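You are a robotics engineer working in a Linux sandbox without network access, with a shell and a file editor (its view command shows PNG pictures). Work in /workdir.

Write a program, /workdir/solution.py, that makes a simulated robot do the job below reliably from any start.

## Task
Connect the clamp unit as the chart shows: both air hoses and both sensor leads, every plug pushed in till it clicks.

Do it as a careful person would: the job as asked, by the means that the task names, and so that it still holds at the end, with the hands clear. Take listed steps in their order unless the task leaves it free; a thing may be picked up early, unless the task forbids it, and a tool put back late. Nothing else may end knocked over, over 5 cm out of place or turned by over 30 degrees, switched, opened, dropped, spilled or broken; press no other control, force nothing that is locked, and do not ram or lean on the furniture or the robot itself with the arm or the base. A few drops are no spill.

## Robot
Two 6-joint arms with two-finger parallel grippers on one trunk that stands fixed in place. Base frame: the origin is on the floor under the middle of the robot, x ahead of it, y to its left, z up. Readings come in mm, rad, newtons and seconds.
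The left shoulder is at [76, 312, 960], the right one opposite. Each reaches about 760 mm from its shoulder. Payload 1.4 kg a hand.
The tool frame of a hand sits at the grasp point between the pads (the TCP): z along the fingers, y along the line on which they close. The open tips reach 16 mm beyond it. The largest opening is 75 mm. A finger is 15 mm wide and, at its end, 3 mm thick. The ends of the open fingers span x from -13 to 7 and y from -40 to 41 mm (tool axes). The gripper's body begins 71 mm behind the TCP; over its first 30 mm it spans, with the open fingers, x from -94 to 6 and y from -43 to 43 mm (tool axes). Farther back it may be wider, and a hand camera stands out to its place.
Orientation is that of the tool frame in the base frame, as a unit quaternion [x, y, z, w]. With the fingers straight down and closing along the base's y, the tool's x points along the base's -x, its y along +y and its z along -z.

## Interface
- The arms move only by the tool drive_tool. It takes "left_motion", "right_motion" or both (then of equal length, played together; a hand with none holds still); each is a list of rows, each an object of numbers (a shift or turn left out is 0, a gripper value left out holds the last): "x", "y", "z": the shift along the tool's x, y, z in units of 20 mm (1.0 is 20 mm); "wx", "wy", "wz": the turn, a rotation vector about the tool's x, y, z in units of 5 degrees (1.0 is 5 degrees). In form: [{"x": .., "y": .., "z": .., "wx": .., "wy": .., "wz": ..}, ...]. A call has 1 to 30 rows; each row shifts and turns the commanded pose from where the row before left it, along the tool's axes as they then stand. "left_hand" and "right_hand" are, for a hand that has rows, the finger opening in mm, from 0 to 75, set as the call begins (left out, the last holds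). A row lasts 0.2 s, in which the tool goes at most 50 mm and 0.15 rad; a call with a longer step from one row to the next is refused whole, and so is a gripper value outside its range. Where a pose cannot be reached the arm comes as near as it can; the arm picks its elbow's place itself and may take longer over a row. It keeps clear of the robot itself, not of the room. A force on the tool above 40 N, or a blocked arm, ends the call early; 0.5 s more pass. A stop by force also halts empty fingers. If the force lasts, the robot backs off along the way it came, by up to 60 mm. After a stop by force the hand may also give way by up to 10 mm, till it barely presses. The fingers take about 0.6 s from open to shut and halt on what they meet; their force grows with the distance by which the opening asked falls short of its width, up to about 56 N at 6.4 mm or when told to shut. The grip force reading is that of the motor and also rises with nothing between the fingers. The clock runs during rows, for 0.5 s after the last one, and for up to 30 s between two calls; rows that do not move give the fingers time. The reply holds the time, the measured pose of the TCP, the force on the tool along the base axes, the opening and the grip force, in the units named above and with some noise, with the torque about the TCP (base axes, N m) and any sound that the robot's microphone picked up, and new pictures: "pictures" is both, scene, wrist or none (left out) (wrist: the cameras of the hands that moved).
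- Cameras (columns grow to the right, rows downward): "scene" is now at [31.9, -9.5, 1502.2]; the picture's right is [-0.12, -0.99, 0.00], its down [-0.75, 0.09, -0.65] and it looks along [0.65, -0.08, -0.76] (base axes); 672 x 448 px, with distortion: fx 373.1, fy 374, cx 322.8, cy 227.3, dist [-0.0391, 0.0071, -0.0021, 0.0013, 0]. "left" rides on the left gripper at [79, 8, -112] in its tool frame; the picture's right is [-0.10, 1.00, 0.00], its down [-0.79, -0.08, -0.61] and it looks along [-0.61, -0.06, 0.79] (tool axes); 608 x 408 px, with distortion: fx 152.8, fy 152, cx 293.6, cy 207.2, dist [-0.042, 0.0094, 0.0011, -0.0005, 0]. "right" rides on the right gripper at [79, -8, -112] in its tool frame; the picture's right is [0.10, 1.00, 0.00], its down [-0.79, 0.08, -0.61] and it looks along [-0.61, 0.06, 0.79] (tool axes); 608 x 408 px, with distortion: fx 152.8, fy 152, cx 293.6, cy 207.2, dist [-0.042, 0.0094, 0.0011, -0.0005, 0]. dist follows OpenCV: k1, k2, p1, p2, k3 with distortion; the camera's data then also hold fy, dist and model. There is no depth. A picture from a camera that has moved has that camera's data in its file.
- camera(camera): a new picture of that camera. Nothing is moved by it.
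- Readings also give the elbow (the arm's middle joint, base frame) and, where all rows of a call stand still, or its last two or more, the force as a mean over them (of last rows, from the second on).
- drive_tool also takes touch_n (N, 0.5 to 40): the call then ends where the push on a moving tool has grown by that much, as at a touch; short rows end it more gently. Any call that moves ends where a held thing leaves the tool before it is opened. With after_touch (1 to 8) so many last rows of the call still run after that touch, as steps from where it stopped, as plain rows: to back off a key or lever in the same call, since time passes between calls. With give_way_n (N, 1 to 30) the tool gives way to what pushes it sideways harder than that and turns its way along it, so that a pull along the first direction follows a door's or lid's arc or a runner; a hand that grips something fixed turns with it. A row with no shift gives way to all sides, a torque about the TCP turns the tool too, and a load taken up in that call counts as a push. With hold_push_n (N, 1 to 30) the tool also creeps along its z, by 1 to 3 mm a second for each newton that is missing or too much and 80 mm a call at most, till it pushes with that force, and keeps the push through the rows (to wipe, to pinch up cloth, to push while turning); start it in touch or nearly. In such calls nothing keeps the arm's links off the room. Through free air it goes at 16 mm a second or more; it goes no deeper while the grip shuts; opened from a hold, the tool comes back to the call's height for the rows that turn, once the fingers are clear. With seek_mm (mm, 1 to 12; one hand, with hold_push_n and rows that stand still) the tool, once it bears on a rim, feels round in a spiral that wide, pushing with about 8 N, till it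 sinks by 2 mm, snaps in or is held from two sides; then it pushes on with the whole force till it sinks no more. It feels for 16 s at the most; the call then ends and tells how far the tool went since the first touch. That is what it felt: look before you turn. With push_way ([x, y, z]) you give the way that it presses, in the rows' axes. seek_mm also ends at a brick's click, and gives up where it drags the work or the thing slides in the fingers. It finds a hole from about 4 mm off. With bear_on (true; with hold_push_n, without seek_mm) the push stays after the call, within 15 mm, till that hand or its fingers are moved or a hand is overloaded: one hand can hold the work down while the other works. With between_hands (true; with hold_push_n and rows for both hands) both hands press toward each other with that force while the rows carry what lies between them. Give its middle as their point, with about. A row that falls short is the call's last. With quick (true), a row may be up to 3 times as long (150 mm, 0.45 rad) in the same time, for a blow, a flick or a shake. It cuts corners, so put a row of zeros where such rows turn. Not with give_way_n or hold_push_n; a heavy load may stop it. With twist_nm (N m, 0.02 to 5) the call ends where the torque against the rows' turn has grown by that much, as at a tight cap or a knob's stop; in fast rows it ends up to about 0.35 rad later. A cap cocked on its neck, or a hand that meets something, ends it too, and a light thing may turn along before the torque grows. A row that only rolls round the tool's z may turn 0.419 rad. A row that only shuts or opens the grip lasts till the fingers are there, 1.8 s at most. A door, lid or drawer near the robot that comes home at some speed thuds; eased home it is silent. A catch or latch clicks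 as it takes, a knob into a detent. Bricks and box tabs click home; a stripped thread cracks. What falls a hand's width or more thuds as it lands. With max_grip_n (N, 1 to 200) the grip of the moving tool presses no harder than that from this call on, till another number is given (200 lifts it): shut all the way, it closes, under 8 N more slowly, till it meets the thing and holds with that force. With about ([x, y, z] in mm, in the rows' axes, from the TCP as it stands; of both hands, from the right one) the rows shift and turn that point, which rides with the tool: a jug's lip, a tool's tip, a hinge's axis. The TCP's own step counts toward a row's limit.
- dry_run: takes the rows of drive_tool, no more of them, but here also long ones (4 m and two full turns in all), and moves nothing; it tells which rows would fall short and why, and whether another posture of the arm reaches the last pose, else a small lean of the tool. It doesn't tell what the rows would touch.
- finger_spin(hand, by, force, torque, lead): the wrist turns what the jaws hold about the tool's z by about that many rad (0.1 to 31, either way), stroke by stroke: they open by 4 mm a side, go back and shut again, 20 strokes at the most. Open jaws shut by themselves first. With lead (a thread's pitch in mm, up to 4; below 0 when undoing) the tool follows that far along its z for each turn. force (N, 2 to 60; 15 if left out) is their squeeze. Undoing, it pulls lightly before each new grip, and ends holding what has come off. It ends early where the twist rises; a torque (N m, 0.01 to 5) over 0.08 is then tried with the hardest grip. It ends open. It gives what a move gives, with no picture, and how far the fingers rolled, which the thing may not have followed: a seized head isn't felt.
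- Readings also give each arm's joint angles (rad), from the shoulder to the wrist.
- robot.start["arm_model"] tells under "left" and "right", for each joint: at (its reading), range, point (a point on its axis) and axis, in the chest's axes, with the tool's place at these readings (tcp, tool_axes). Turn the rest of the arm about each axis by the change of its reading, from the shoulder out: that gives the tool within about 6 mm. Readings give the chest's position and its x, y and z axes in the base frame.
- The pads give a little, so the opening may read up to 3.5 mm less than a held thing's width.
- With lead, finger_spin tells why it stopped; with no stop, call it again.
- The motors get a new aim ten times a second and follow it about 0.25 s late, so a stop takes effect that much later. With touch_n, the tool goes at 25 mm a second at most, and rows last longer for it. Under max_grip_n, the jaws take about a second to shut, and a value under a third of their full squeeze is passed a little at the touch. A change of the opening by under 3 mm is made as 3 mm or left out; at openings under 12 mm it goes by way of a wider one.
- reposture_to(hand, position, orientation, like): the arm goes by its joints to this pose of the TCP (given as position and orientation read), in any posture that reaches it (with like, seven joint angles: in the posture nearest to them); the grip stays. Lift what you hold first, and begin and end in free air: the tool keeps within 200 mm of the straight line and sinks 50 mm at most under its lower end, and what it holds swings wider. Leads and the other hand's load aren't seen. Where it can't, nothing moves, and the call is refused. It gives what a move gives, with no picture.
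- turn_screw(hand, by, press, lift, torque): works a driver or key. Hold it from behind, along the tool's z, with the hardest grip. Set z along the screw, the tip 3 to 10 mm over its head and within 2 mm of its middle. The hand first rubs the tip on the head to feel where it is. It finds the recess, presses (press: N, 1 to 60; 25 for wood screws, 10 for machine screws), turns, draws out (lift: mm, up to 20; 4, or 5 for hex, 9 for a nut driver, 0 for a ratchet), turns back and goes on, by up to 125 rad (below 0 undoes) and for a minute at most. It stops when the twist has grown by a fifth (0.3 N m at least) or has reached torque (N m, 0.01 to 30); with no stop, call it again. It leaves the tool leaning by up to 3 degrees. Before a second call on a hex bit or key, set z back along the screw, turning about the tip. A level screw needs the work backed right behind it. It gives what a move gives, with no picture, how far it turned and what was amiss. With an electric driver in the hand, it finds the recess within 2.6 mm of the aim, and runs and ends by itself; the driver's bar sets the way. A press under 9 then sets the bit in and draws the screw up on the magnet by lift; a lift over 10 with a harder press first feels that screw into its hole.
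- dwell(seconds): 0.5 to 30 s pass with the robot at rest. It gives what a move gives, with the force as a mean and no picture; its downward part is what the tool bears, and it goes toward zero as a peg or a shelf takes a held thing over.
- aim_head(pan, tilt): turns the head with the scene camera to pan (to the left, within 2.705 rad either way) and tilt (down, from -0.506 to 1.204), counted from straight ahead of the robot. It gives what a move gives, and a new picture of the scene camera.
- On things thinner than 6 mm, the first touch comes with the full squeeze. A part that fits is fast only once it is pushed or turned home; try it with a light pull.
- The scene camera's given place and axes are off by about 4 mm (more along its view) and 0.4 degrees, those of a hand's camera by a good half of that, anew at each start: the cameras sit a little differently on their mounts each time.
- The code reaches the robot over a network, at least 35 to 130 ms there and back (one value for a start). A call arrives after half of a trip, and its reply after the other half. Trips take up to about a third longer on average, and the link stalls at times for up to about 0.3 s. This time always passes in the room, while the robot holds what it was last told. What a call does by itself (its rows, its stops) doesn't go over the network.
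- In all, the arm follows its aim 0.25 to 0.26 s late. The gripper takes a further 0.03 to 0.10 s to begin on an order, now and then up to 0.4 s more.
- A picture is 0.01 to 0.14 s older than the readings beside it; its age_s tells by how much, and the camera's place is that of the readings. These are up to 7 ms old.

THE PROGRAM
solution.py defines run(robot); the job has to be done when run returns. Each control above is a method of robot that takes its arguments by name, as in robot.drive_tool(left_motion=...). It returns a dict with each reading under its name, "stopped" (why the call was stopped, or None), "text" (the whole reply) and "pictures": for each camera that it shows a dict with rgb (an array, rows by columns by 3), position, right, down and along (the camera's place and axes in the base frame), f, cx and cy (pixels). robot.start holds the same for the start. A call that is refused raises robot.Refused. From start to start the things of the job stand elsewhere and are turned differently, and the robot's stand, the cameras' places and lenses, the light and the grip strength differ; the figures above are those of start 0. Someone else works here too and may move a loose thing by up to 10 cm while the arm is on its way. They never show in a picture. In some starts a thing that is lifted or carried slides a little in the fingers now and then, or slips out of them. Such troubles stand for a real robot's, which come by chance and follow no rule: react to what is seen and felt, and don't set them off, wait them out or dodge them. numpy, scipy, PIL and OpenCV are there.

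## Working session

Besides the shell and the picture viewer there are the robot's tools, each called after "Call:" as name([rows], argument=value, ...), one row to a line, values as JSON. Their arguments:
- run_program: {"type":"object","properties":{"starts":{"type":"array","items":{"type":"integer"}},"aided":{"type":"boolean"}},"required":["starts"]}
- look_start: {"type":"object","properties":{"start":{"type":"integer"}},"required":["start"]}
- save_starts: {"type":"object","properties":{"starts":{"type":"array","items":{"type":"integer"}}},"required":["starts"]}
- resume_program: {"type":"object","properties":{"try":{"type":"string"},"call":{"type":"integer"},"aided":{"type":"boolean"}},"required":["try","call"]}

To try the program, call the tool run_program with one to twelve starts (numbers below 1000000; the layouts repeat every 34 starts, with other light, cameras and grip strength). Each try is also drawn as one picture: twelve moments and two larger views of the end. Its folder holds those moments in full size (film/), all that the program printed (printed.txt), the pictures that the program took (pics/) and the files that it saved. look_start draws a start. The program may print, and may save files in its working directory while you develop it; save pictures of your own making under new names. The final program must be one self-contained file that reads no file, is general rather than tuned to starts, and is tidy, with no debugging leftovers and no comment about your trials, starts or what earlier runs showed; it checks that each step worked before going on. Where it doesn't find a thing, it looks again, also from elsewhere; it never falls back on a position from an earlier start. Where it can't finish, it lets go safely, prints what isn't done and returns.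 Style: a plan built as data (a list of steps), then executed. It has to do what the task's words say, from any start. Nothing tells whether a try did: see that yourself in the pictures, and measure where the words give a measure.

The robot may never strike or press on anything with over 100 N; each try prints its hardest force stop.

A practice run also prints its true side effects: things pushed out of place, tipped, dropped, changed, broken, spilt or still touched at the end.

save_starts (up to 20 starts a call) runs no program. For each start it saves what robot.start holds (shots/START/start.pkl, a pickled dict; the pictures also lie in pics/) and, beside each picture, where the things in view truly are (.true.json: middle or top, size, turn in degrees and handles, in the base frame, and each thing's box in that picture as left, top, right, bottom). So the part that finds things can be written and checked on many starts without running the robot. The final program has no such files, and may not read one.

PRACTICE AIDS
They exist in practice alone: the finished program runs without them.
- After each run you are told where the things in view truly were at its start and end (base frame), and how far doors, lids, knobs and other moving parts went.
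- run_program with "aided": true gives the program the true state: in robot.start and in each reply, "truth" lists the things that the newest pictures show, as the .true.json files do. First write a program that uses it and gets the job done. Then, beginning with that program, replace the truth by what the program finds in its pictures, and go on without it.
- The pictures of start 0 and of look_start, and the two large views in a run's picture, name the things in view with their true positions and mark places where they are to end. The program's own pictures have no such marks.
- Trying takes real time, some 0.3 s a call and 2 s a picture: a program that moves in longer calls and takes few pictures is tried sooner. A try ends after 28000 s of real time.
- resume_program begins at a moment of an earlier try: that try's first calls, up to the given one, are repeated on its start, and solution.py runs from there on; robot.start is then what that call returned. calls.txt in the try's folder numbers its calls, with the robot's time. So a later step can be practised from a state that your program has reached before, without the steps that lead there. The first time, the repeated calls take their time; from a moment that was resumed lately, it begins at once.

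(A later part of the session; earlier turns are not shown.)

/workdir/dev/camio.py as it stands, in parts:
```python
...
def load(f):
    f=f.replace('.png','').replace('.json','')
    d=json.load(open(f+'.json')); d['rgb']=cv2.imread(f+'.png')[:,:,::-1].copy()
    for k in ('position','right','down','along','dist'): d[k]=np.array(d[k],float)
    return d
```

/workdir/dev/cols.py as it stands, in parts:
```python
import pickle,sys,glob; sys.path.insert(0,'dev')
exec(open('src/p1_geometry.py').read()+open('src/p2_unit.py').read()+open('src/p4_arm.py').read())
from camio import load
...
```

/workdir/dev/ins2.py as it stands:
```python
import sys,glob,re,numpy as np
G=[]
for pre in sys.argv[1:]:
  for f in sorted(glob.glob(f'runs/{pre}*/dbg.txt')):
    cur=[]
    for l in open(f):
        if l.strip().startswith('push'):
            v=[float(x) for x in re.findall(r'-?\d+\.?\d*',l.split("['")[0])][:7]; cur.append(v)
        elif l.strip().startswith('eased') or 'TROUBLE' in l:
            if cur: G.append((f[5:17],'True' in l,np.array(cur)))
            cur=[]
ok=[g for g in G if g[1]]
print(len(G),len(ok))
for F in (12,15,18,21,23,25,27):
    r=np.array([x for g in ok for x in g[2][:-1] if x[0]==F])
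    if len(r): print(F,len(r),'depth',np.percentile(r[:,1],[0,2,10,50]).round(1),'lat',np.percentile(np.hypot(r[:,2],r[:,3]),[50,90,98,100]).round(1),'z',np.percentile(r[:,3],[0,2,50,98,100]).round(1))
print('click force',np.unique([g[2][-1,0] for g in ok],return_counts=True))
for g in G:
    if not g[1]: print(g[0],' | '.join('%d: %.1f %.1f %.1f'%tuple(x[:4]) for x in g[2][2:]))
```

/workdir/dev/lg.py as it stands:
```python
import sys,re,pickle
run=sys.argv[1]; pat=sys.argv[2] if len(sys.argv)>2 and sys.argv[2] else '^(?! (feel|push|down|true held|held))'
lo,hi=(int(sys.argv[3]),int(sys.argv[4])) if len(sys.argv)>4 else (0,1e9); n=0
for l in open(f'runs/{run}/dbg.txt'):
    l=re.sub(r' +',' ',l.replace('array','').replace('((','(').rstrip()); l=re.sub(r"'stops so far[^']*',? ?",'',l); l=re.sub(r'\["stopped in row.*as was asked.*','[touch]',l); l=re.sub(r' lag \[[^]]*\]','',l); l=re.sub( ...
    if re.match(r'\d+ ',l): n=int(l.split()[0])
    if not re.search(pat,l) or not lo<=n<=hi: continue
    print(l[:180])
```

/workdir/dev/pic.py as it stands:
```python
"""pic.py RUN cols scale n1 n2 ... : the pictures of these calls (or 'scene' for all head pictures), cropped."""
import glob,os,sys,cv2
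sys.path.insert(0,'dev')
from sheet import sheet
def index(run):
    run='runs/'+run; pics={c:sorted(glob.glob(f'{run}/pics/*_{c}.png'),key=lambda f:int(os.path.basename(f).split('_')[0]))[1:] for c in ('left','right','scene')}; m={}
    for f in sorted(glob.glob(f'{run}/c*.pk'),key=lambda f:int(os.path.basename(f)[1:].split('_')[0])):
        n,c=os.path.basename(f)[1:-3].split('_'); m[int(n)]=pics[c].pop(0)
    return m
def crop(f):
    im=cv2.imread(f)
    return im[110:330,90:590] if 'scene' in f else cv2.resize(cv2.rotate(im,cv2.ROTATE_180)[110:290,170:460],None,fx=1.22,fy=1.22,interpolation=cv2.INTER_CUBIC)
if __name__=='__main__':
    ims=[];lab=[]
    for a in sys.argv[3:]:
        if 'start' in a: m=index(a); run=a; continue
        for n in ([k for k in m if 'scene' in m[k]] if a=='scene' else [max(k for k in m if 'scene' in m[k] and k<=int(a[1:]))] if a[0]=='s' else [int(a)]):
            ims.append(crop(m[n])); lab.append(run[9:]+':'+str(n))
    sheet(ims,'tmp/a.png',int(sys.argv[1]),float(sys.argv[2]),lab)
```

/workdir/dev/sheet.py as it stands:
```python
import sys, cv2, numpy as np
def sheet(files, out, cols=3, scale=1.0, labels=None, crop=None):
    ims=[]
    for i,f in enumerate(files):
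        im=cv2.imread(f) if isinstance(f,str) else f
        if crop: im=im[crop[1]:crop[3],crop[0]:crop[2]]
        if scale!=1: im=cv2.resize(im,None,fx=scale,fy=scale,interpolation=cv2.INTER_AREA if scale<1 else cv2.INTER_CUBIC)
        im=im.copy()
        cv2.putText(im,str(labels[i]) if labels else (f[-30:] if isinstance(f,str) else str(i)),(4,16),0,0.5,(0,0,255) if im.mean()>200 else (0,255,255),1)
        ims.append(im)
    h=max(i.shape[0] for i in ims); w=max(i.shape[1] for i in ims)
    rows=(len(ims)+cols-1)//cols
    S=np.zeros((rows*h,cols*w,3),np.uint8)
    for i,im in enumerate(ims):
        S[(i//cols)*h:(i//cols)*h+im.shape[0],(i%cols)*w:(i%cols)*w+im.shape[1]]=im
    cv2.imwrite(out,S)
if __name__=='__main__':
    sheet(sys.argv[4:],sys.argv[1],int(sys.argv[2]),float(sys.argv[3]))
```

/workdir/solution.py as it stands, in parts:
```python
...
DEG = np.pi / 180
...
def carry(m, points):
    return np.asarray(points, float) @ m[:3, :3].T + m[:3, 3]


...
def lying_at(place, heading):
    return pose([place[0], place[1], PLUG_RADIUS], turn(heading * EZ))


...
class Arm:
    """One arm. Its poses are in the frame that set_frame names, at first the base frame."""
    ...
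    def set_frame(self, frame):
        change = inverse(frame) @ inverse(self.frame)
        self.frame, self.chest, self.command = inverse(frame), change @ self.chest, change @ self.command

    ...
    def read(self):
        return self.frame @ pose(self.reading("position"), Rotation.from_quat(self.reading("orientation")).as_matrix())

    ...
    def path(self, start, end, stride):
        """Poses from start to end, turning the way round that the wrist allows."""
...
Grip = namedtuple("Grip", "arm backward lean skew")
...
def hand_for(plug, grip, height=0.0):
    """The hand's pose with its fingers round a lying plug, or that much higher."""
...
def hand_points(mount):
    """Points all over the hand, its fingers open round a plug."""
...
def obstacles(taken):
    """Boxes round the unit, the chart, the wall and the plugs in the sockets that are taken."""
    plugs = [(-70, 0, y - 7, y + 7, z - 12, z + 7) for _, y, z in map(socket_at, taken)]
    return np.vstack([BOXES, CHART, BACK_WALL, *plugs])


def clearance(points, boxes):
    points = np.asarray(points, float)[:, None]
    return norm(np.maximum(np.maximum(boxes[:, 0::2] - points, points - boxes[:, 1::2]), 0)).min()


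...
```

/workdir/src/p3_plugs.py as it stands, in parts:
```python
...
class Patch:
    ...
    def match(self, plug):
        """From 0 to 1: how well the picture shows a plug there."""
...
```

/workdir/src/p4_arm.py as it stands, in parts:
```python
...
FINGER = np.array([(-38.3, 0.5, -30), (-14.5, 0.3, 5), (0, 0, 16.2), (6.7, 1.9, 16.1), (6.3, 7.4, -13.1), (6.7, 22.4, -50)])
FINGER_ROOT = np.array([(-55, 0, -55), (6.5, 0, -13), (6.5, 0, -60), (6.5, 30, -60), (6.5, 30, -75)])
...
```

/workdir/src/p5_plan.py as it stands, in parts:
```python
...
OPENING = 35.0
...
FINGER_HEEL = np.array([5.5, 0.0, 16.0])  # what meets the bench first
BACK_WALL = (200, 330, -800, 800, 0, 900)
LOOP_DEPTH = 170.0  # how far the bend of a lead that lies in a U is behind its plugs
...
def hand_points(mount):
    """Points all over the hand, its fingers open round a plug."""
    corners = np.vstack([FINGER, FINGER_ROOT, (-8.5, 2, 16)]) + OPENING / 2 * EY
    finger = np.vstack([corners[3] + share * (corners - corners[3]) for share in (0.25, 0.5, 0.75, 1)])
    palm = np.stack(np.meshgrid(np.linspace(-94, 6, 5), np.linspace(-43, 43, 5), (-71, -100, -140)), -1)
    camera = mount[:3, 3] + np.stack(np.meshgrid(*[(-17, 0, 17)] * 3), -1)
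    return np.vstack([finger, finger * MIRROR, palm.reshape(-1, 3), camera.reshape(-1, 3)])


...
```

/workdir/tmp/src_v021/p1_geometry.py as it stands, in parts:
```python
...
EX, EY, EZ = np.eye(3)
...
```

View /workdir/tmp/b.png

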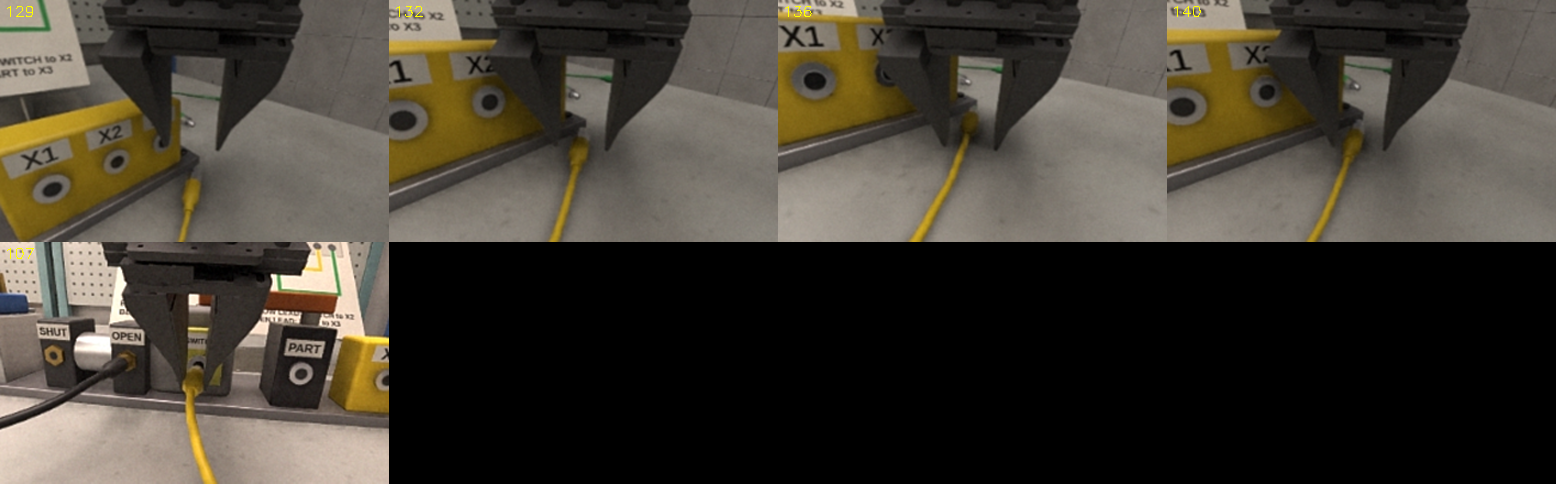

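```bash
cd /workdir; export OMP_NUM_THREADS=1 OPENBLAS_NUM_THREADS=1; cat > dev/t_free.py <<'E'
import pickle,sys; sys.path.insert(0,'dev')
exec(open('solution.py').read())
L=pickle.load(open('tmp/layouts2.pk','rb'))
class R: start=pickle.load(open('shots/30/start.pkl','rb'))
arms=[Arm(R,n) for n in ('left','right')]
for a in arms: a.set_frame(L[30][0])
a=arms[1]
for p,tk in ((lying_at((-30.2,-282.5),-51.3*DEG),[]),(lying_at((-62.8,-252.3),-39*DEG),['X2'])):
  B=obstacles(tk)
  for lean in (28,35,42):
    s=''
    for sk in (-27,-18,-9,0,9,18):
        g=Grip(a,False,lean*DEG,sk*DEG); H=hand_points(a.mount); P=carry(hand_for(p,g),H)
        d=[clearance([q],B) for q in P]; k=np.argmin(d); s+=' | %d: %.1f %s'%(sk,d[k],H[k].round().astype(int))
    print(lean,s)
E
python3 dev/t_free.py; python3 - <<'E'
import sys,cv2; sys.path.insert(0,'/workdir/dev')
im=cv2.imread('/workdir/shots/9/pics/000_scene.png')[150:300,190:330]
im2=cv2.imread('/workdir/shots/32/pics/000_scene.png')[150:310,330:480]
from sheet import sheet
sheet([cv2.resize(cv2.convertScaleAbs(i,alpha=2.2),None,fx=4.5,fy=4.5,interpolation=cv2.INTER_CUBIC) for i in (im,im2)],'/workdir/tmp/a.png',2)
E
```

```text
28  | -27: 0.0 [  6  48 -60] | -18: 6.0 [  6  48 -60] | -9: 9.5 [-8 20 16] | 0: 10.3 [-8 20 16] | 9: 11.5 [-8 20 16] | 18: 13.2 [-8 20 16]
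35  | -27: 0.0 [  6  48 -60] | -18: 8.2 [-19  43 -71] | -9: 9.8 [-8 20 16] | 0: 10.6 [-8 20 16] | 9: 11.9 [-8 20 16] | 18: 13.7 [-8 20 16]
42  | -27: 1.1 [  6  48 -60] | -18: 9.7 [-8 20 16] | -9: 10.1 [-8 20 16] | 0: 11.0 [-8 20 16] | 9: 12.4 [-8 20 16] | 18: 14.2 [-8 20 16]
28  | -27: 4.7 [  7  18 -22] | -18: 4.7 [  7  18 -22] | -9: 4.7 [  7  18 -22] | 0: 3.9 [-24  18 -19] | 9: 1.7 [-24  18 -19] | 18: 0.0 [-24  18 -19]
35  | -27: 7.3 [-24  18 -19] | -18: 4.8 [-24  18 -19] | -9: 2.5 [-24  18 -19] | 0: 0.6 [-24  18 -19] | 9: 0.0 [-24  18 -19] | 18: 0.0 [-24  18 -19]
42  | -27: 2.5 [-24  18 -19] | -18: 0.4 [-24  18 -19] | -9: 0.0 [-24  18 -19] | 0: 0.0 [-24  18 -19] | 9: 0.0 [-24  18 -19] | 18: 0.0 [-24  18 -19]
```

View /workdir/tmp/a.png

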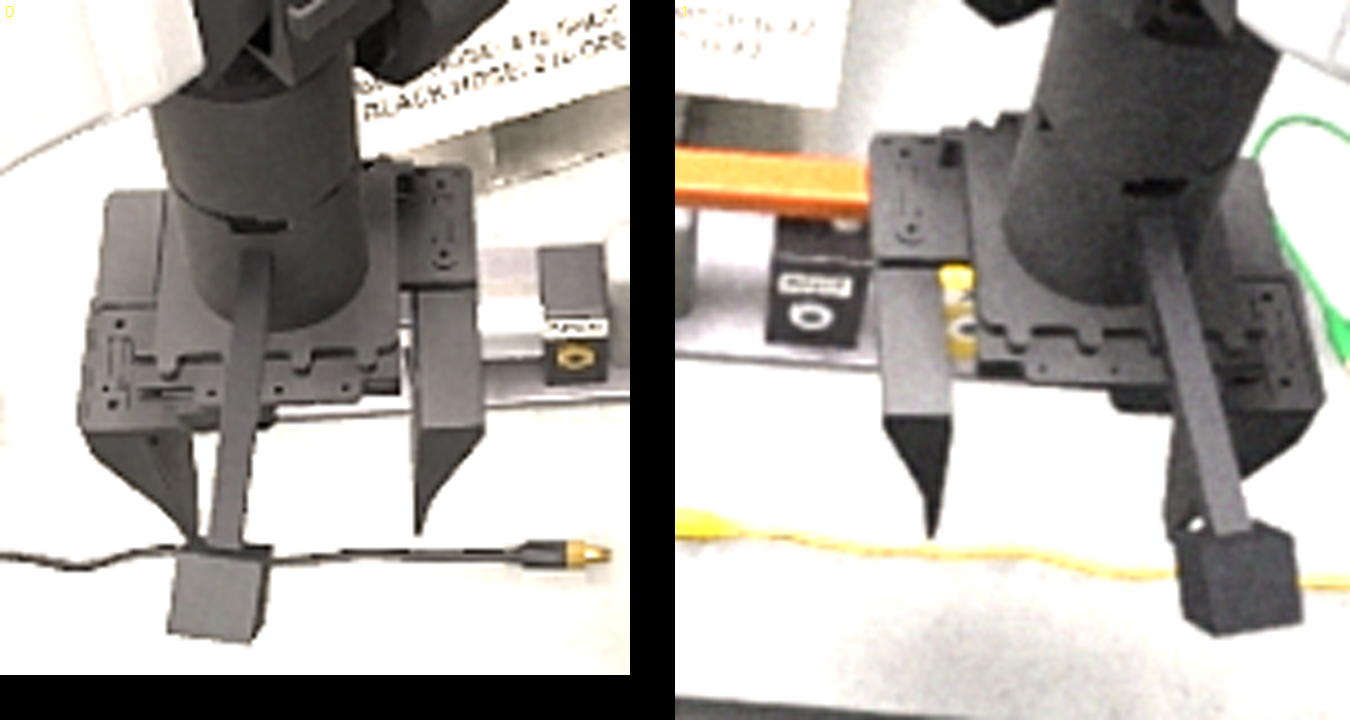

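```bash
cd /workdir; export OMP_NUM_THREADS=1 OPENBLAS_NUM_THREADS=1; python3 - <<'E'
import glob,re,numpy as np
S=[];H=[]
for f in sorted(glob.glob('runs/02[015]_*/dbg.txt')):
    L=open(f).read().split('\n')
    for i,l in enumerate(L):
        m=re.match(r'(\d+) touch ([\d.]+) sunk (-?[\d.]+)',l)
        if m: S.append((float(m[2]),float(m[3]),f[5:17],int(m[1])))
        if 'true held' in l:
            v=[float(x) for x in re.findall(r'-?\d+\.?\d*',l)]; H.append((*v,f[5:17],L[i-1].split()[0]))
a=np.array([s[:2] for s in S])
for nm,k in (('anch',a[:,0]>0.5),('un',a[:,0]<=0.5)): print(nm,k.sum(),np.percentile(a[k,1],[0,2,5,25,50,75,95,100]).round(1))
print([s for s in S if s[1]<-4 and '64' not in s[2] and '114' not in s[2]])
h=np.array([x[:5] for x in H]); yaw=(h[:,3]+90+90)%180-90
print(np.percentile(h[:,:3],[0,2,50,98,100],axis=0).T,np.percentile(yaw,[0,2,10,50,90,98,100]),np.percentile(h[:,4],[0,2,10,50,100]))
print([x for x,y in zip(H,yaw) if abs(y)>6 or x[4]<84])
E
python3 dev/lg.py 025_start56 '.' 88 107 | cut -c1-200; python3 dev/ins2.py 025
```

```text
anch 298 [-22.  -12.1  -4.   -1.2  -0.4   0.3   1.3   2.9]
un 155 [-17.4 -12.6  -4.6  -2.2  -0.6   0.3   1.5   2.7]
[(0.77, -4.3, '020_start76/', 142), (0.0, -4.7, '020_start76/', 256), (0.36, -4.4, '020_start96/', 255), (0.36, -4.1, '021_start132', 131)]
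[[-12.   -9.    1.   12.   17. ]
 [-13.  -12.   -1.    9.   10. ]
 [ -2.   -2.   -0.    1.3   3. ]] [-20.  -3.  -1.   0.   2.   4.  19.] [85. 89. 90. 91. 93.]
[(4.0, -0.0, 1.0, -110.0, 91.0, '021_start127', '53'), (3.0, -0.0, -1.0, -71.0, 87.0, '021_start132', '140'), (-3.0, -6.0, -2.0, -102.0, 85.0, '025_start56/', '86'), (-3.0, -6.0, -1.0, -101.0, 86.0, '025_start56/', '107')]
107 front 0.75 tip [-9.5 0.9 3.79] at [-50.03 -9.03 61.97] F [-1.7, -1.0, 0.3] w 12.5 57.8
 true held [-3. -6. -1.] -101.0 86
 feel [-6. 1.05 3.14] [-1.65 -1.1 0.43]
 feel [-3.66 0.97 2.47] [-1.83 -0.94 0.28]
 feel [-2.56 -0.94 1.46] [-1.76 -0.9 0.26]
 feel [-1.66 -0.19 2.14] [-1.93 -1.39 0.24]
 feel [0.5 0.62 2.64] [-1.64 -0.65 0.48]
 feel [2.28 0.51 2.26] [-2.18 -1.23 0.68]
 push 6 [2.59 -0.33 2.64] [-5.69 0.15 2.75] [0.1 0.1 0.1]
 push 8 [3.49 -0.59 3.74] [-8.18 0.32 3.53] [-0. 0.1 0.1]
 push 10 [3.4 -0.6 4.12] [-14.26 -2.13 4.78] [0.2 0.2 0.]
 push 12 [6.38 -1.24 5.79] [-10.13 -0.33 0.05] [0.1 0.6 0.2]
 push 15 [8.88 -1.49 5.79] [-16.09 -2.86 3.35] [0.1 0.6 0.4]
 push 18 [9.22 -2.62 5.71] [-18.82 1.12 4.69] [0.5 0.5 0.1]
 push 21 [9.84 -2.17 6.41] [-26.12 -2. 5.86] [0.9 0.3 0.1]
 push 23 [10.69 -3. 6.53] [-21.27 2.73 7.19] [0.8 0.2 0.2]
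 push 25 [9.67 -2.05 5.94] [-35.18 -5.17 14.88] [0.6 -0. 0.]
 push 27 [12.3 -2.97 6.84] [-17.13 4.24 1.24] [-0.1 0.1 -0.1]
TROUBLE 124 the right arm: stopped in row 9 (right hand): the arm was blocked; the commanded pose is now the measured one
 down -17.1 [-0.9 0.8 2.4]
 down -0.3 [1.3 0.1 0.6]
resync [-1.3 0.4 -6. -0.4 -1.4 -1.4]
 found yellow lead [([-130.4, -280.8, 7.2, -0.4, -62.8]), 0.95), ([-48., -9.5, 7.3, -0.3, 8.9]), 0.94), ([-191.9, -133.3, 7.2, 0.2, -99.4]), 0.8)]
 truth [([-45., -15., 7.]), -81.0, 90), ([-130., -291., 7.]), 27.0, 90)]
plan yellow lead SWITCH left F [-48. -9.5 7.3 -0.3 8.9] 28.0 0.0 [30. 4. 0. 30.]
102 95
12 95 depth [3.8 5.9 7.2 8.9] lat [2.6 3.7 4.7 5.6] z [0.1 0.2 1.7 3.1 3.9]
15 91 depth [6.  6.6 7.7 9.5] lat [2.6 4.2 5.5 6.1] z [0.  0.4 1.8 3.3 3.7]
18 40 depth [ 8.   8.1  8.7 10.3] lat [3.1 5.1 6.  6.8] z [0.2 0.3 1.8 3.1 3.2]
21 1 depth [9.8 9.8 9.8 9.8] lat [2.3 2.3 2.3 2.3] z [0.8 0.8 0.8 0.8 0.8]
23 1 depth [10.3 10.3 10.3 10.3] lat [2.8 2.8 2.8 2.8] z [0.6 0.6 0.6 0.6 0.6]
click force (array([15., 18., 21., 25.]), array([ 4, 51, 39,  1]))
025_start54/ 10: -1.1 2.3 0.3 | 12: -0.9 3.5 0.4
025_start56/ 10: 2.0 -1.6 -2.5 | 12: 2.0 -1.2 -2.1
025_start56/ 10: 3.4 -0.6 4.1 | 12: 6.4 -1.2 5.8 | 15: 8.9 -1.5 5.8 | 18: 9.2 -2.6 5.7 | 21: 9.8 -2.2 6.4 | 23: 10.7 -3.0 6.5 | 25: 9.7 -2.0 5.9 | 27: 12.3 -3.0 6.8
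025_start56/ 10: 1.6 2.0 -3.9 | 12: 1.7 1.8 -3.8
025_start56/ 10: 2.0 1.1 -4.0 | 12: 2.1 1.1 -4.6
025_start64/ 10: -0.2 -1.6 -1.5 | 12: 0.0 -2.1 -1.6
025_start66/ 10: 0.5 -1.3 -1.1 | 12: -0.3 -1.9 -2.8
```

```bash
cd /workdir; export OMP_NUM_THREADS=1 OPENBLAS_NUM_THREADS=1; python3 dev/lg.py 025_start56 'touch|between|shut|held|front|down|hover' 68 88 | cut -c1-200; python3 - <<'E'
import sys,cv2; sys.path.insert(0,'/workdir/dev')
from sheet import sheet
from pic import index,crop
m2=index('025_start56'); k2=[k for k in m2 if 'right' in m2[k] and 68<k<110]
c=lambda f:cv2.resize(cv2.rotate(cv2.imread(f),cv2.ROTATE_180)[150:260,260:370],None,fx=2.6,fy=2.6,interpolation=cv2.INTER_CUBIC)
sheet([c(m2[n]) for n in k2],'/workdir/tmp/b.png',5,1,k2)
E
```

```text
78 hover 0.60 at [-54.09 18.85 78.63] F [-0.6, 0.0, 1.8] w 35.0 0.1
 down -14.4 [-0.6 -1.6 5.3]
81 touch 0.28 sunk -0.3 at [-50.01 22.62 16.58] F [-0.6, -1.6, 5.3] w 35.0 0.1 [touch]
 between [-47.6 30.5 7.2 0. 74.3] 0.95 miss [-0. -0.9 0. -0.3 -0.4 -1.3]
82 shut at [-48.72 23.11 16.98] F [0.3, 0.3, 0.9] w 12.5 57.7
 held [-1.99 -0. 12.47] [-0.82 -0. 0.58]
86 front 0.71 tip [-12.16 -0.44 -0.02] at [-52.5 -10.26 58.29] F [-1.5, -0.1, 1.1] w 12.5 57.7
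 true held [-3. -6. -2.] -102.0 85
```

View /workdir/tmp/b.png

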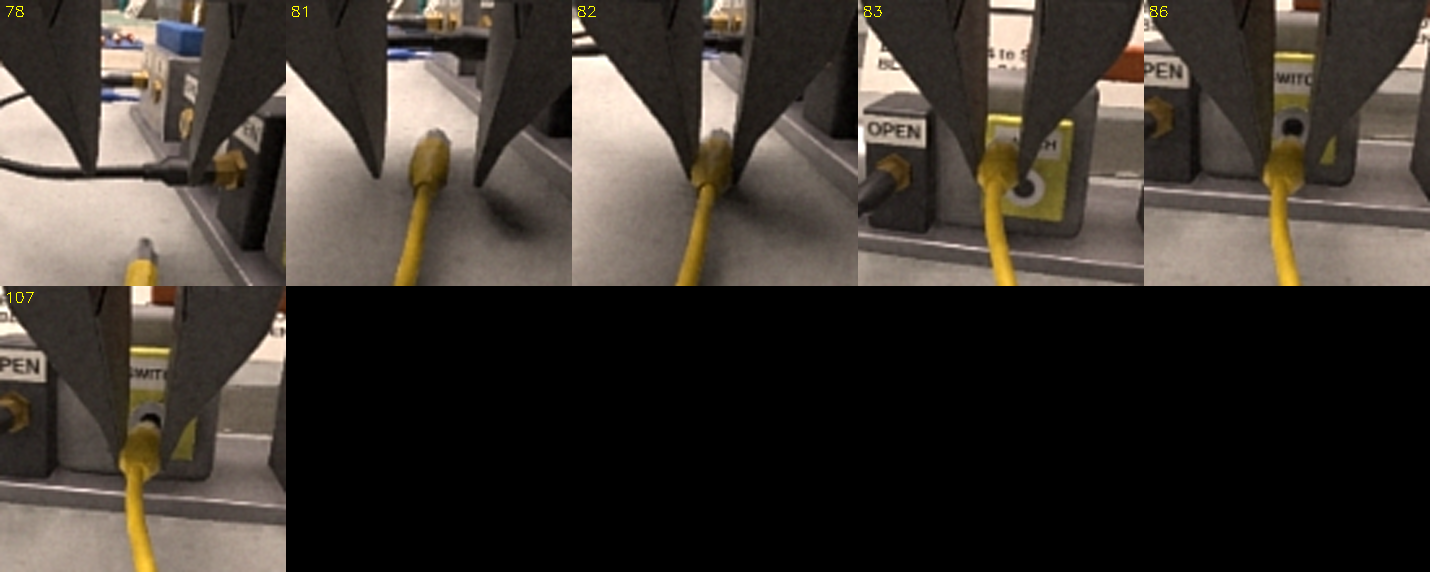

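```bash
cd /workdir; export OMP_NUM_THREADS=1 OPENBLAS_NUM_THREADS=1; python3 - <<'E'
def sub(f,a,b,n=1):
    s=open(f).read(); assert s.count(a)>=1,(f,a); open(f,'w').write(s.replace(a,b) if n==0 else s.replace(a,b,n))
P3,P4,P5,P6='src/p3_plugs.py','src/p4_arm.py','src/p5_plan.py','src/p6_job.py'
sub(P5,'''    corners = np.vstack([FINGER, FINGER_ROOT, (-8.5, 2, 16)]) + OPENING / 2 * EY
    finger = np.vstack([corners[3] + share * (corners - corners[3]) for share in (0.25, 0.5, 0.75, 1)])
''','''    finger = np.array([(x, OPENING / 2 + y, z) for z, front, thick in FINGER_SLICES
                       for x in np.linspace(front, 6.5, 4) for y in (0, thick)])
''')
sub(P5,'''BACK_WALL =''','''FINGER_SLICES = [(16, -8.5, 2), (5, -14.5, 4), (-4, -21, 5.5), (-13, -27, 7.5), (-22, -33, 11), (-30, -38, 14),
                 (-40, -45, 18), (-50, -52, 22), (-60, -62, 26), (-72, -94, 26)]  # z, the least x, the thickness
BACK_WALL =''')
E
./mk.sh; python3 dev/t_free.py
```

```text
28  | -27: 0.0 [-45  36 -40] | -18: 0.0 [-45  36 -40] | -9: 0.0 [-45  36 -40] | 0: 0.0 [-45  36 -40] | 9: 2.0 [-45  36 -40] | 18: 3.1 [-52  40 -50]
35  | -27: 0.0 [-32  40 -50] | -18: 0.9 [-45  36 -40] | -9: 2.6 [-45  36 -40] | 0: 4.9 [-52  40 -50] | 9: 7.3 [-52  40 -50] | 18: 11.5 [-52  40 -50]
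42  | -27: 1.1 [-16  44 -60] | -18: 4.0 [-45  36 -40] | -9: 6.5 [-52  40 -50] | 0: 10.1 [-52  40 -50] | 9: 12.4 [-8 20 16] | 18: 14.2 [-8 20 16]
28  | -27: 0.0 [ -7  18 -22] | -18: 0.0 [-20  28 -22] | -9: 0.0 [-20  28 -22] | 0: 0.0 [-20  28 -22] | 9: 0.0 [-27  25 -13] | 18: 0.0 [-27  25 -13]
35  | -27: 0.0 [-20  28 -22] | -18: 0.0 [-20  28 -22] | -9: 0.0 [-20  18 -22] | 0: 0.0 [-27  25 -13] | 9: 0.0 [-27  25 -13] | 18: 0.0 [-27  25 -13]
42  | -27: 0.0 [-20  18 -22] | -18: 0.0 [-33  28 -22] | -9: 0.0 [-27  25 -13] | 0: 0.0 [-27  25 -13] | 9: 0.0 [-27  25 -13] | 18: 0.0 [-27  18 -13]
```

```bash
cd /workdir && ls && wc -l src/*.py && cat mk.sh && cat src/p6_job.py
```

```text
build.sh
dev
mk.sh
pics
runs
shots
solution.py
src
start0
tmp
  129 src/p1_geometry.py
  233 src/p2_unit.py
  202 src/p3_plugs.py
  284 src/p4_arm.py
  241 src/p5_plan.py
  380 src/p6_job.py
 1469 total
#!/bin/bash
cd /workdir; ./build.sh src/p[1-6]*.py dev/dbg.py "$@"


# ---------------------------------------------------------------- the job

GOOD_MATCH = 0.87
ATTEMPTS = 7
TURNING_COST = 9.0
FLEX = 0.2  # mm that the hand gives for each newton, unseen by the readings
AIM_OFFSETS = [(0, 0), (0, 2), (0, -2), (0, 4)]
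SEARCH_PLACES = [(-90, y, 0) for y in (0, 150, 300, 450, -150, -300, -450)] + [(60, 450, 0), (60, -450, 0)]


def in_fingers(plug):
    """The pose, in the hand's frame, that a plug takes as the pads shut on it."""
    along = unit_vector(plug[:3, 0] * [1, 0, 1])
    up = np.cross(along, EY) * np.sign(along[0]) * -1
    return pose(plug[:3, 3] * [1, 0, 1], np.c_[along, np.cross(up, along), up])


def seat_share(view, lead, socket):
    """How much of the lead's colour shows where the back of a plug in the socket would be."""
    seat = before_socket(socket, PIN_LENGTH)
    image = view.stains(lead, norm(seat[:3, 3] - view.pose[:3, 3]))
    points = carry(seat, np.stack(np.meshgrid(np.arange(-28, -11, 4), (-2.5, 0, 2.5), 0), -1)[:, :, 0])
    return float(view.colours(view.project(points), image)[..., 0].max(0).mean())


class Job:
    def __init__(self, robot):
        self.robot = robot
        self.arms = [Arm(robot, name) for name in ("left", "right")]
        self.unit = self.head = None
        self.seated = {}  # the lead in each socket that is done
        self.turned = []  # a lead for each time that it was turned round

    # -------- looking

    def park(self, arm):
        rest = arm.frame @ pose((245, arm.side * 470, 995), attitude(0, 12 * DEG))
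        if norm(gap(arm.command, rest)[:3]) > 30:
            above = nudged(arm.command, np.r_[0, 0, max(0, arm.frame[2, 3] + 900 - arm.command[2, 3]), 0, 0, 0])
            arm.follow([above, rest], stride=45)
            lag = gap(arm.command, arm.read)
            if norm(lag[:3]) > 6 or norm(lag[3:]) > 1.5 * DEG:
                say("resync", deg6(lag))  # DEV
                arm.command = arm.read

    def park_both(self):
        for arm in self.arms:
            self.park(arm)

    def head_view(self):
        self.park_both()
        view = View(self.robot.camera(camera="scene")["pictures"]["scene"])
        balance(view, self.head)
        view.pose = self.head
        return view

    def find_unit(self):
        self.park_both()
        for pan, tilt in ((0, 1.0), (0.15, 0.95), (-0.15, 0.95), (0, 0.8)):
            view = View(self.robot.aim_head(pan=pan, tilt=tilt)["pictures"]["scene"])
            self.unit = find_unit(view)
            if self.unit is not None:
                self.head = view.pose
                for arm in self.arms:
                    arm.set_frame(self.unit)
                say("unit", self.unit[:3, 3], heading_of(self.unit[:3, 0]) / DEG)  # DEV
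                return
        raise DeadEnd("the clamp unit is not in view")

    def learn_arms(self):
        """Looks at the unit with each hand, to learn how far the hands are from their readings."""
        for arm in self.arms:
            for y, heading in ((150, 0), (230, -50)):
                arm.move(pose((-90, arm.side * y, 130), attitude(arm.side * heading * DEG, 28 * DEG)),
                         opening=OPENING, picture=True)
                view = arm.look()
                show(arm, "learn %.2f %s" % (view.share, deg6(arm.error.at(arm.joints))))  # DEV
            self.park(arm)

    def sightings(self, view, lead, **where):
        """What may be loose plugs of the lead in the view, best first, each with its match."""
        for name in self.seated:
            view.hide(carry(before_socket(name, PIN_LENGTH), np.vstack([p for p, _ in plug_pieces(lead)])), view.pose, 1)
        found = find_plugs(view, lead, **where)
        say("   found", lead.name, [(p5(p), round(float(m), 2)) for p, m in found if m > 0.7][:3])  # DEV
        return found

    def inspect(self, lead, place):
        """The lead's plugs that a hand's camera sees round a place on the bench."""
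        arm = self.arms[int(place[1] < 0)]
        for other in self.arms:
            if other is not arm:
                self.park(other)
        spot = np.array([min(place[0], -40 if abs(place[1]) < 400 else 60) - 30, place[1], 140])
        arm.move(pose(spot, attitude(heading_of(spot - arm.shoulder) / 2, 15 * DEG)), opening=75, picture=True)
        view = arm.look()
        show(arm, "inspect %.2f" % view.share)  # DEV
        return [plug for plug, match in self.sightings(view, lead, near=np.array(place), radius=120) if match > GOOD_MATCH]

    def loose_plugs(self, lead, count):
        """Finds that many loose plugs of the lead: with the head and, failing that, with the hands."""
        found = self.sightings(self.head_view(), lead)
        say_truth(self, lead)  # DEV
        plugs = [plug for plug, match in found if match > GOOD_MATCH + 0.04][:count]
        doubtful = [plug[:3, 3] for plug, match in found[len(plugs):] if match > 0.65][:3]
        for place in doubtful + ([] if plugs else SEARCH_PLACES):
            if len(plugs) >= count:
                break
            for plug in self.inspect(lead, place):
                if all(norm(plug[:3, 3] - other[:3, 3]) > 20 for other in plugs):
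                    plugs.append(plug)
        return plugs[:count]

    # -------- taking a plug

    def hover(self, lead, plug, grip):
        """Looks at the plug from just above. Gives it as seen from there, and the hand's pose."""
        arm = grip.arm
        for other in self.arms:
            if other is not arm:
                self.park(other)
        above = hand_for(plug, grip, HOVER)
        high = [pose((*m[:2, 3], max(m[2, 3], 160)), m[:3, :3]) for m in (arm.where, above)]
        arm.move(*high, above, opening=OPENING, picture=True)
        view = arm.look()
        show(arm, "hover %.2f" % view.share)  # DEV
        for seen, match in self.sightings(view, lead, near=plug[:3, 3], radius=45, count=4):
            if match > GOOD_MATCH and norm(seen[:3, 3] - plug[:3, 3]) < 30 and seen[:3, 0] @ plug[:3, 0] > 0.9:
                return seen, view.hand
        raise Trouble(f"the plug of the {lead.name} is not where it was")

    def touch_down(self, arm):
        """Lowers the hand till the bench bears it. The joints' friction can feel like a touch."""
        for _ in range(4):
            height = arm.read[2, 3]
            if not arm.shift((0, 0, -35), touch_n=3.5, stride=5, settle=0):
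                raise Trouble("the fingers did not meet the bench")
            say("     down", round(arm.read[2, 3] - height, 1), arm.force)  # DEV
            if arm.force[2] > 3 or height - arm.read[2, 3] < 0.8:
                return

    def take(self, lead, plug, grip):
        """Grips the plug. Gives its pose in the hand's frame."""
        arm = grip.arm
        plug, hand = self.hover(lead, plug, grip)
        arm.shift(gap(hand, hand_for(plug, grip, 14)), stride=25)
        for _ in range(3):
            self.touch_down(arm)
            view = arm.look()
            sunk = -carry(view.hand, FINGER_HEEL)[2]
            show(arm, "touch %.2f sunk %.1f" % (view.share, sunk))  # DEV
            if view.anchored and sunk < -3:  # a finger stands on a cable
                sunk = 0.0
            view.pose, hand = (nudged(m, np.r_[0, 0, sunk, 0, 0, 0]) for m in (view.pose, view.hand))
            plug, match = fit_plug([view], lead, lying_at(plug[:2, 3], heading_of(plug[:3, 0])), LYING * [1, 1, 0.3, 0.3, 1])
            miss = gap(hand, hand_for(plug, grip))
            say("   between", p5(plug), round(match, 2), "miss", deg6(miss))  # DEV
            if match < 0.45:
                if grip.backward:  # seen from its tip, a plug shows too little of its colour
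                    break
                raise Trouble(f"the plug of the {lead.name} is not between the fingers")
            if abs(miss[:3] @ plug[:3, 0]) < 4 and abs(miss[:3] @ plug[:3, 1]) < 4:
                break
            arm.shift((0, 0, 9), settle=0)
            arm.shift(miss * [1.2, 1.2, 0, 0, 0, 1], stride=10)
        else:
            raise Trouble("the fingers did not get round the plug")
        arm.grip(0, picture=True)  # DEV
        show(arm, "shut")  # DEV
        self.check_held(arm)
        along = (miss[:3] @ plug[:3, 0]) * plug[:3, 0]  # the fingers hide the plug's ends, so this is the least sure
        return in_fingers(inverse(hand) @ nudged(plug, np.r_[-0.6 * along, 0, 0, 0]))

    def check_held(self, arm):
        if not 10.5 < arm.reading("width") < 15.5:
            raise Trouble("the plug is not in the fingers")

    def bring(self, arm, held, *places, **options):
        """Moves the held plug through these poses."""
        arm.move(*[place @ inverse(held) for place in places], **options)
        self.check_held(arm)

    def let_go(self, arm):
        arm.grip(OPENING)
        arm.shift((0, 0, 70), settle=0)

    def lay_down(self, arm, held, *places):
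        self.bring(arm, held, *places, stride=20)
        self.touch_down(arm)
        self.let_go(arm)

    def turn_round(self, lead, plug, grip, place):
        """Lays a plug that points at the robot down sideways, where it can be taken from behind."""
        say("turn round to", p5(place))  # DEV
        held = self.take(lead, plug, grip)
        self.turned.append(lead)
        self.lay_down(grip.arm, held, *turning_route(grip.arm.where @ held, place))

    def uncross(self, lead, other):
        """Where a U lies across a straight lead, lifts it off and lays it down beside the unit."""
        for _ in range(2):
            view = self.head_view()
            plugs, others = ([plug for plug, match in self.sightings(view, each) if match > 0.8][:2] for each in (lead, other))
            say_truth(self, lead); say_truth(self, other)  # DEV
            if not crosses(plugs, others):
                return
            plug = min(plugs, key=lambda plug: abs(plug[1, 3]))
            side = np.sign(plug[1, 3])
            behind = max(100, max(others, key=lambda end: side * end[1, 3])[0, 3] + 110)
            places = [(less / 10, lying_at((behind - less, side * 380), np.pi), None) for less in (0, 20, 40, 60)]
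            cost, grip, place = best_move(plug, places, self.arms, obstacles(self.seated))
            if cost == np.inf:
                raise DeadEnd(f"no hand can lift the {lead.name} off the {other.name}")
            say("plan uncross", lead.name, p5(plug), grip[1:], p5(place), cost)  # DEV
            held, arm = self.take(lead, plug, grip), grip.arm
            arm.move(*lifting_route(arm.where, place), stride=20)
            self.lay_down(arm, held, *turning_route(place, place)[2:])

    # -------- plugging in

    def line_up(self, arm, held, socket, offset):
        """Brings the plug's tip just before the socket. Gives the view from there and the hand's goal."""
        def goal(depth):
            return nudged(before_socket(socket, depth), np.r_[0, offset, 0, 0, 0]) @ inverse(held)

        self.bring(arm, held, goal(-17) @ held, stride=10)
        arm.shift(gap(arm.where, goal(-14)), stride=5, settle=2)
        step = gap(arm.where, goal(-11))
        for depth, slack in ((-11, 3), (-9, 4), (-8, 6)):
            arm.shift(step, stride=5, settle=2, picture=True)
            view = arm.look()
            show(arm, "front %.2f tip %s" % (view.share, carry(view.hand @ held, TIP * EX) - socket_at(socket)))  # DEV
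            say_held(self, view, held)  # DEV
            if not view.anchored:
                raise Trouble(f"the hand's camera does not make out socket {socket}")
            if norm((carry(view.hand @ held, TIP * EX) - socket_at(socket))[1:] - offset) < slack:
                return view, goal(depth)
            step = 0.7 * gap(view.hand, goal(depth + 2))
        raise Trouble(f"the plug does not come before socket {socket}")

    def push_in(self, arm, held, socket, offset):
        """One go at the socket. Tells whether the plug clicked."""
        tip = carry(held, TIP * EX)
        view, goal = self.line_up(arm, held, socket, offset)
        error = gap(arm.read, view.hand)
        rotation = turn(-error[3:]) @ goal[:3, :3]

        def tip_place():
            return carry(nudged(arm.read, error), tip) - socket_at(socket) + FLEX * min(arm.force[0], 0) * EX

        arm.clicked = False
        for _ in range(13):
            miss = gap(nudged(arm.read, error), goal) * 0.6
            miss[1:3] = 0.6 * (offset - tip_place()[1:]) - np.cross(miss[3:], arm.read[:3, :3] @ tip)[1:]
            miss[0] = 1.0 if -6 < tip_place()[0] < 0 and norm(offset - tip_place()[1:]) > 1 else 2.0
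            arm.shift(miss, stride=4, settle=2)
            say("     feel", tip_place(), arm.force)  # DEV
            if tip_place()[0] > 2 or (arm.force[0] < -4 and tip_place()[0] > -4):
                break
        for force in (6, 8, 10, 12, 15, 18, 21, 23, 25, 27, 29, 31):
            arm.press(force, tip, rotation)
            say("     push", force, tip_place(), arm.force, deg6(gap(nudged(arm.read, error), goal))[3:], extra(arm.reply))  # DEV
            depth = tip_place()[0]
            if arm.clicked or (force >= 12 and depth < force / 3 - 1.5) or depth > 22 or norm(tip_place()[1:]) > 9:
                break
        for force in [f for f in (12, 4, 0) if f < force]:
            arm.press(force, tip, rotation)
        say("     eased", tip_place(), arm.force, arm.clicked)  # DEV
        return arm.clicked

    def plug_in(self, lead, plug, grip, partner, socket):
        arm = grip.arm
        held = self.take(lead, plug, grip)
        say("   held", held[:3, 3], held[:3, 0])  # DEV
        there, back = route(lead, arm.where @ held, partner, socket, self.seated)
        self.bring(arm, held, *there, stride=20, picture=True)
        arm.look()
        for offset in AIM_OFFSETS:
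            if self.push_in(arm, held, socket, np.array(offset, float)):
                self.seated[socket] = lead
                self.let_go(arm)
                return
            arm.shift((-14, 0, 0), stride=4)
        self.lay_down(arm, held, *back)
        raise Trouble(f"the plug did not click into socket {socket}")

    def release(self, arm):
        """Puts whatever the hand holds on the bench, and takes the hand away."""
        def lower():
            here = arm.where
            if abs(here[1, 3]) < 360:
                arm.move(pose((min(here[0, 3], -65), here[1, 3], here[2, 3]), here[:3, :3]), stride=15)
            arm.shift((0, 0, min(0, 35 - here[2, 3])), stride=15)
            self.touch_down(arm)

        width = arm.reading("width")
        for action in [lower] * (3 < width < 20) + [lambda: self.let_go(arm)] * (width < 20):
            try:
                action()
            except Trouble as trouble:
                print(f"While letting go: {trouble}")

    def connect_end(self, lead):
        """Takes one loose plug of the lead to its socket; a plug that points the wrong way is turned first."""
        free = [name for name in lead.sockets if name not in self.seated]
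        plugs = self.loose_plugs(lead, len(free))
        if not plugs:
            raise DeadEnd(f"no loose plug of the {lead.name} is in view")
        pairs = list(zip(plugs, plugs[::-1] if len(plugs) == 2 else [None]))
        boxes, options = obstacles(self.seated), []
        for plug, partner in pairs:
            for socket in free:
                cost, grip = best_grip(plug, socket, self.arms, boxes)
                if len(free) == 2:
                    cost += socket_cost(lead, plug, partner, socket)
                options.append((cost, self.plug_in, plug, grip, partner, socket))
        effort = TURNING_COST * (1 + self.turned.count(lead))
        if cheapest(options)[0] > effort:
            for plug, partner in pairs:
                cost, grip, place = best_turn(lead, plug, partner, self.arms, self.seated)
                options.append((effort + cost, self.turn_round, plug, grip, place))
        cost, action, *arguments = cheapest(options)
        if cost == np.inf or self.turned.count(lead) > ATTEMPTS:
            raise DeadEnd(f"no hand can take a plug of the {lead.name}")
        grip = arguments[1]  # DEV
        say("plan", lead.name, arguments[3] if len(arguments) > 3 else None, grip.arm.name, "B" if grip.backward else "F", p5(arguments[0]), grip.lean / DEG, grip.skew / DEG, np.array([o[0] for o in options]))  # DEV
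        action(lead, *arguments)

    def connect(self, lead):
        while any(name not in self.seated for name in lead.sockets):
            self.connect_end(lead)

    def check_seats(self):
        """Looks whether every plug that clicked is still in its socket."""
        view = self.head_view()
        for name, lead in list(self.seated.items()):
            say("seat", name, round(seat_share(view, lead, name), 2))  # DEV
            if seat_share(view, lead, name) < 0.4:
                print(f"{lead.name}: the plug has left socket {name}")
                del self.seated[name]

    def attempt(self, action, *arguments):
        """Takes one step of the plan; where it goes wrong, lets go and begins it anew."""
        for _ in range(ATTEMPTS):
            try:
                return action(self, *arguments)
            except Trouble as trouble:
                print(f"In the step {action.__name__}: {trouble}")
                say("TROUBLE", self.robot.n, trouble)  # DEV
                for arm in self.arms:
                    self.release(arm)
                if isinstance(trouble, DeadEnd):
                    return


LEADS = (BLACK, YELLOW, BLUE, GREEN)
PLAN = [
    (Job.find_unit,),
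    (Job.learn_arms,),
    (Job.uncross, BLUE, BLACK),
    (Job.uncross, GREEN, YELLOW),
    *[(Job.connect, lead) for lead in LEADS],
    (Job.check_seats,),
    *[(Job.connect, lead) for lead in LEADS],
    (Job.check_seats,),
]


def run(robot):
    robot = Spy(robot)  # DEV
    job = Job(robot)
    for step in PLAN:
        job.attempt(*step)
        dump_log()  # DEV
        if job.unit is None:
            break
    missing = [f"{lead.name} to {name}" for lead in LEADS for name in lead.sockets if name not in job.seated]
    print("Not done: " + ", ".join(missing) if missing else "All eight plugs clicked and are in their sockets.")
```

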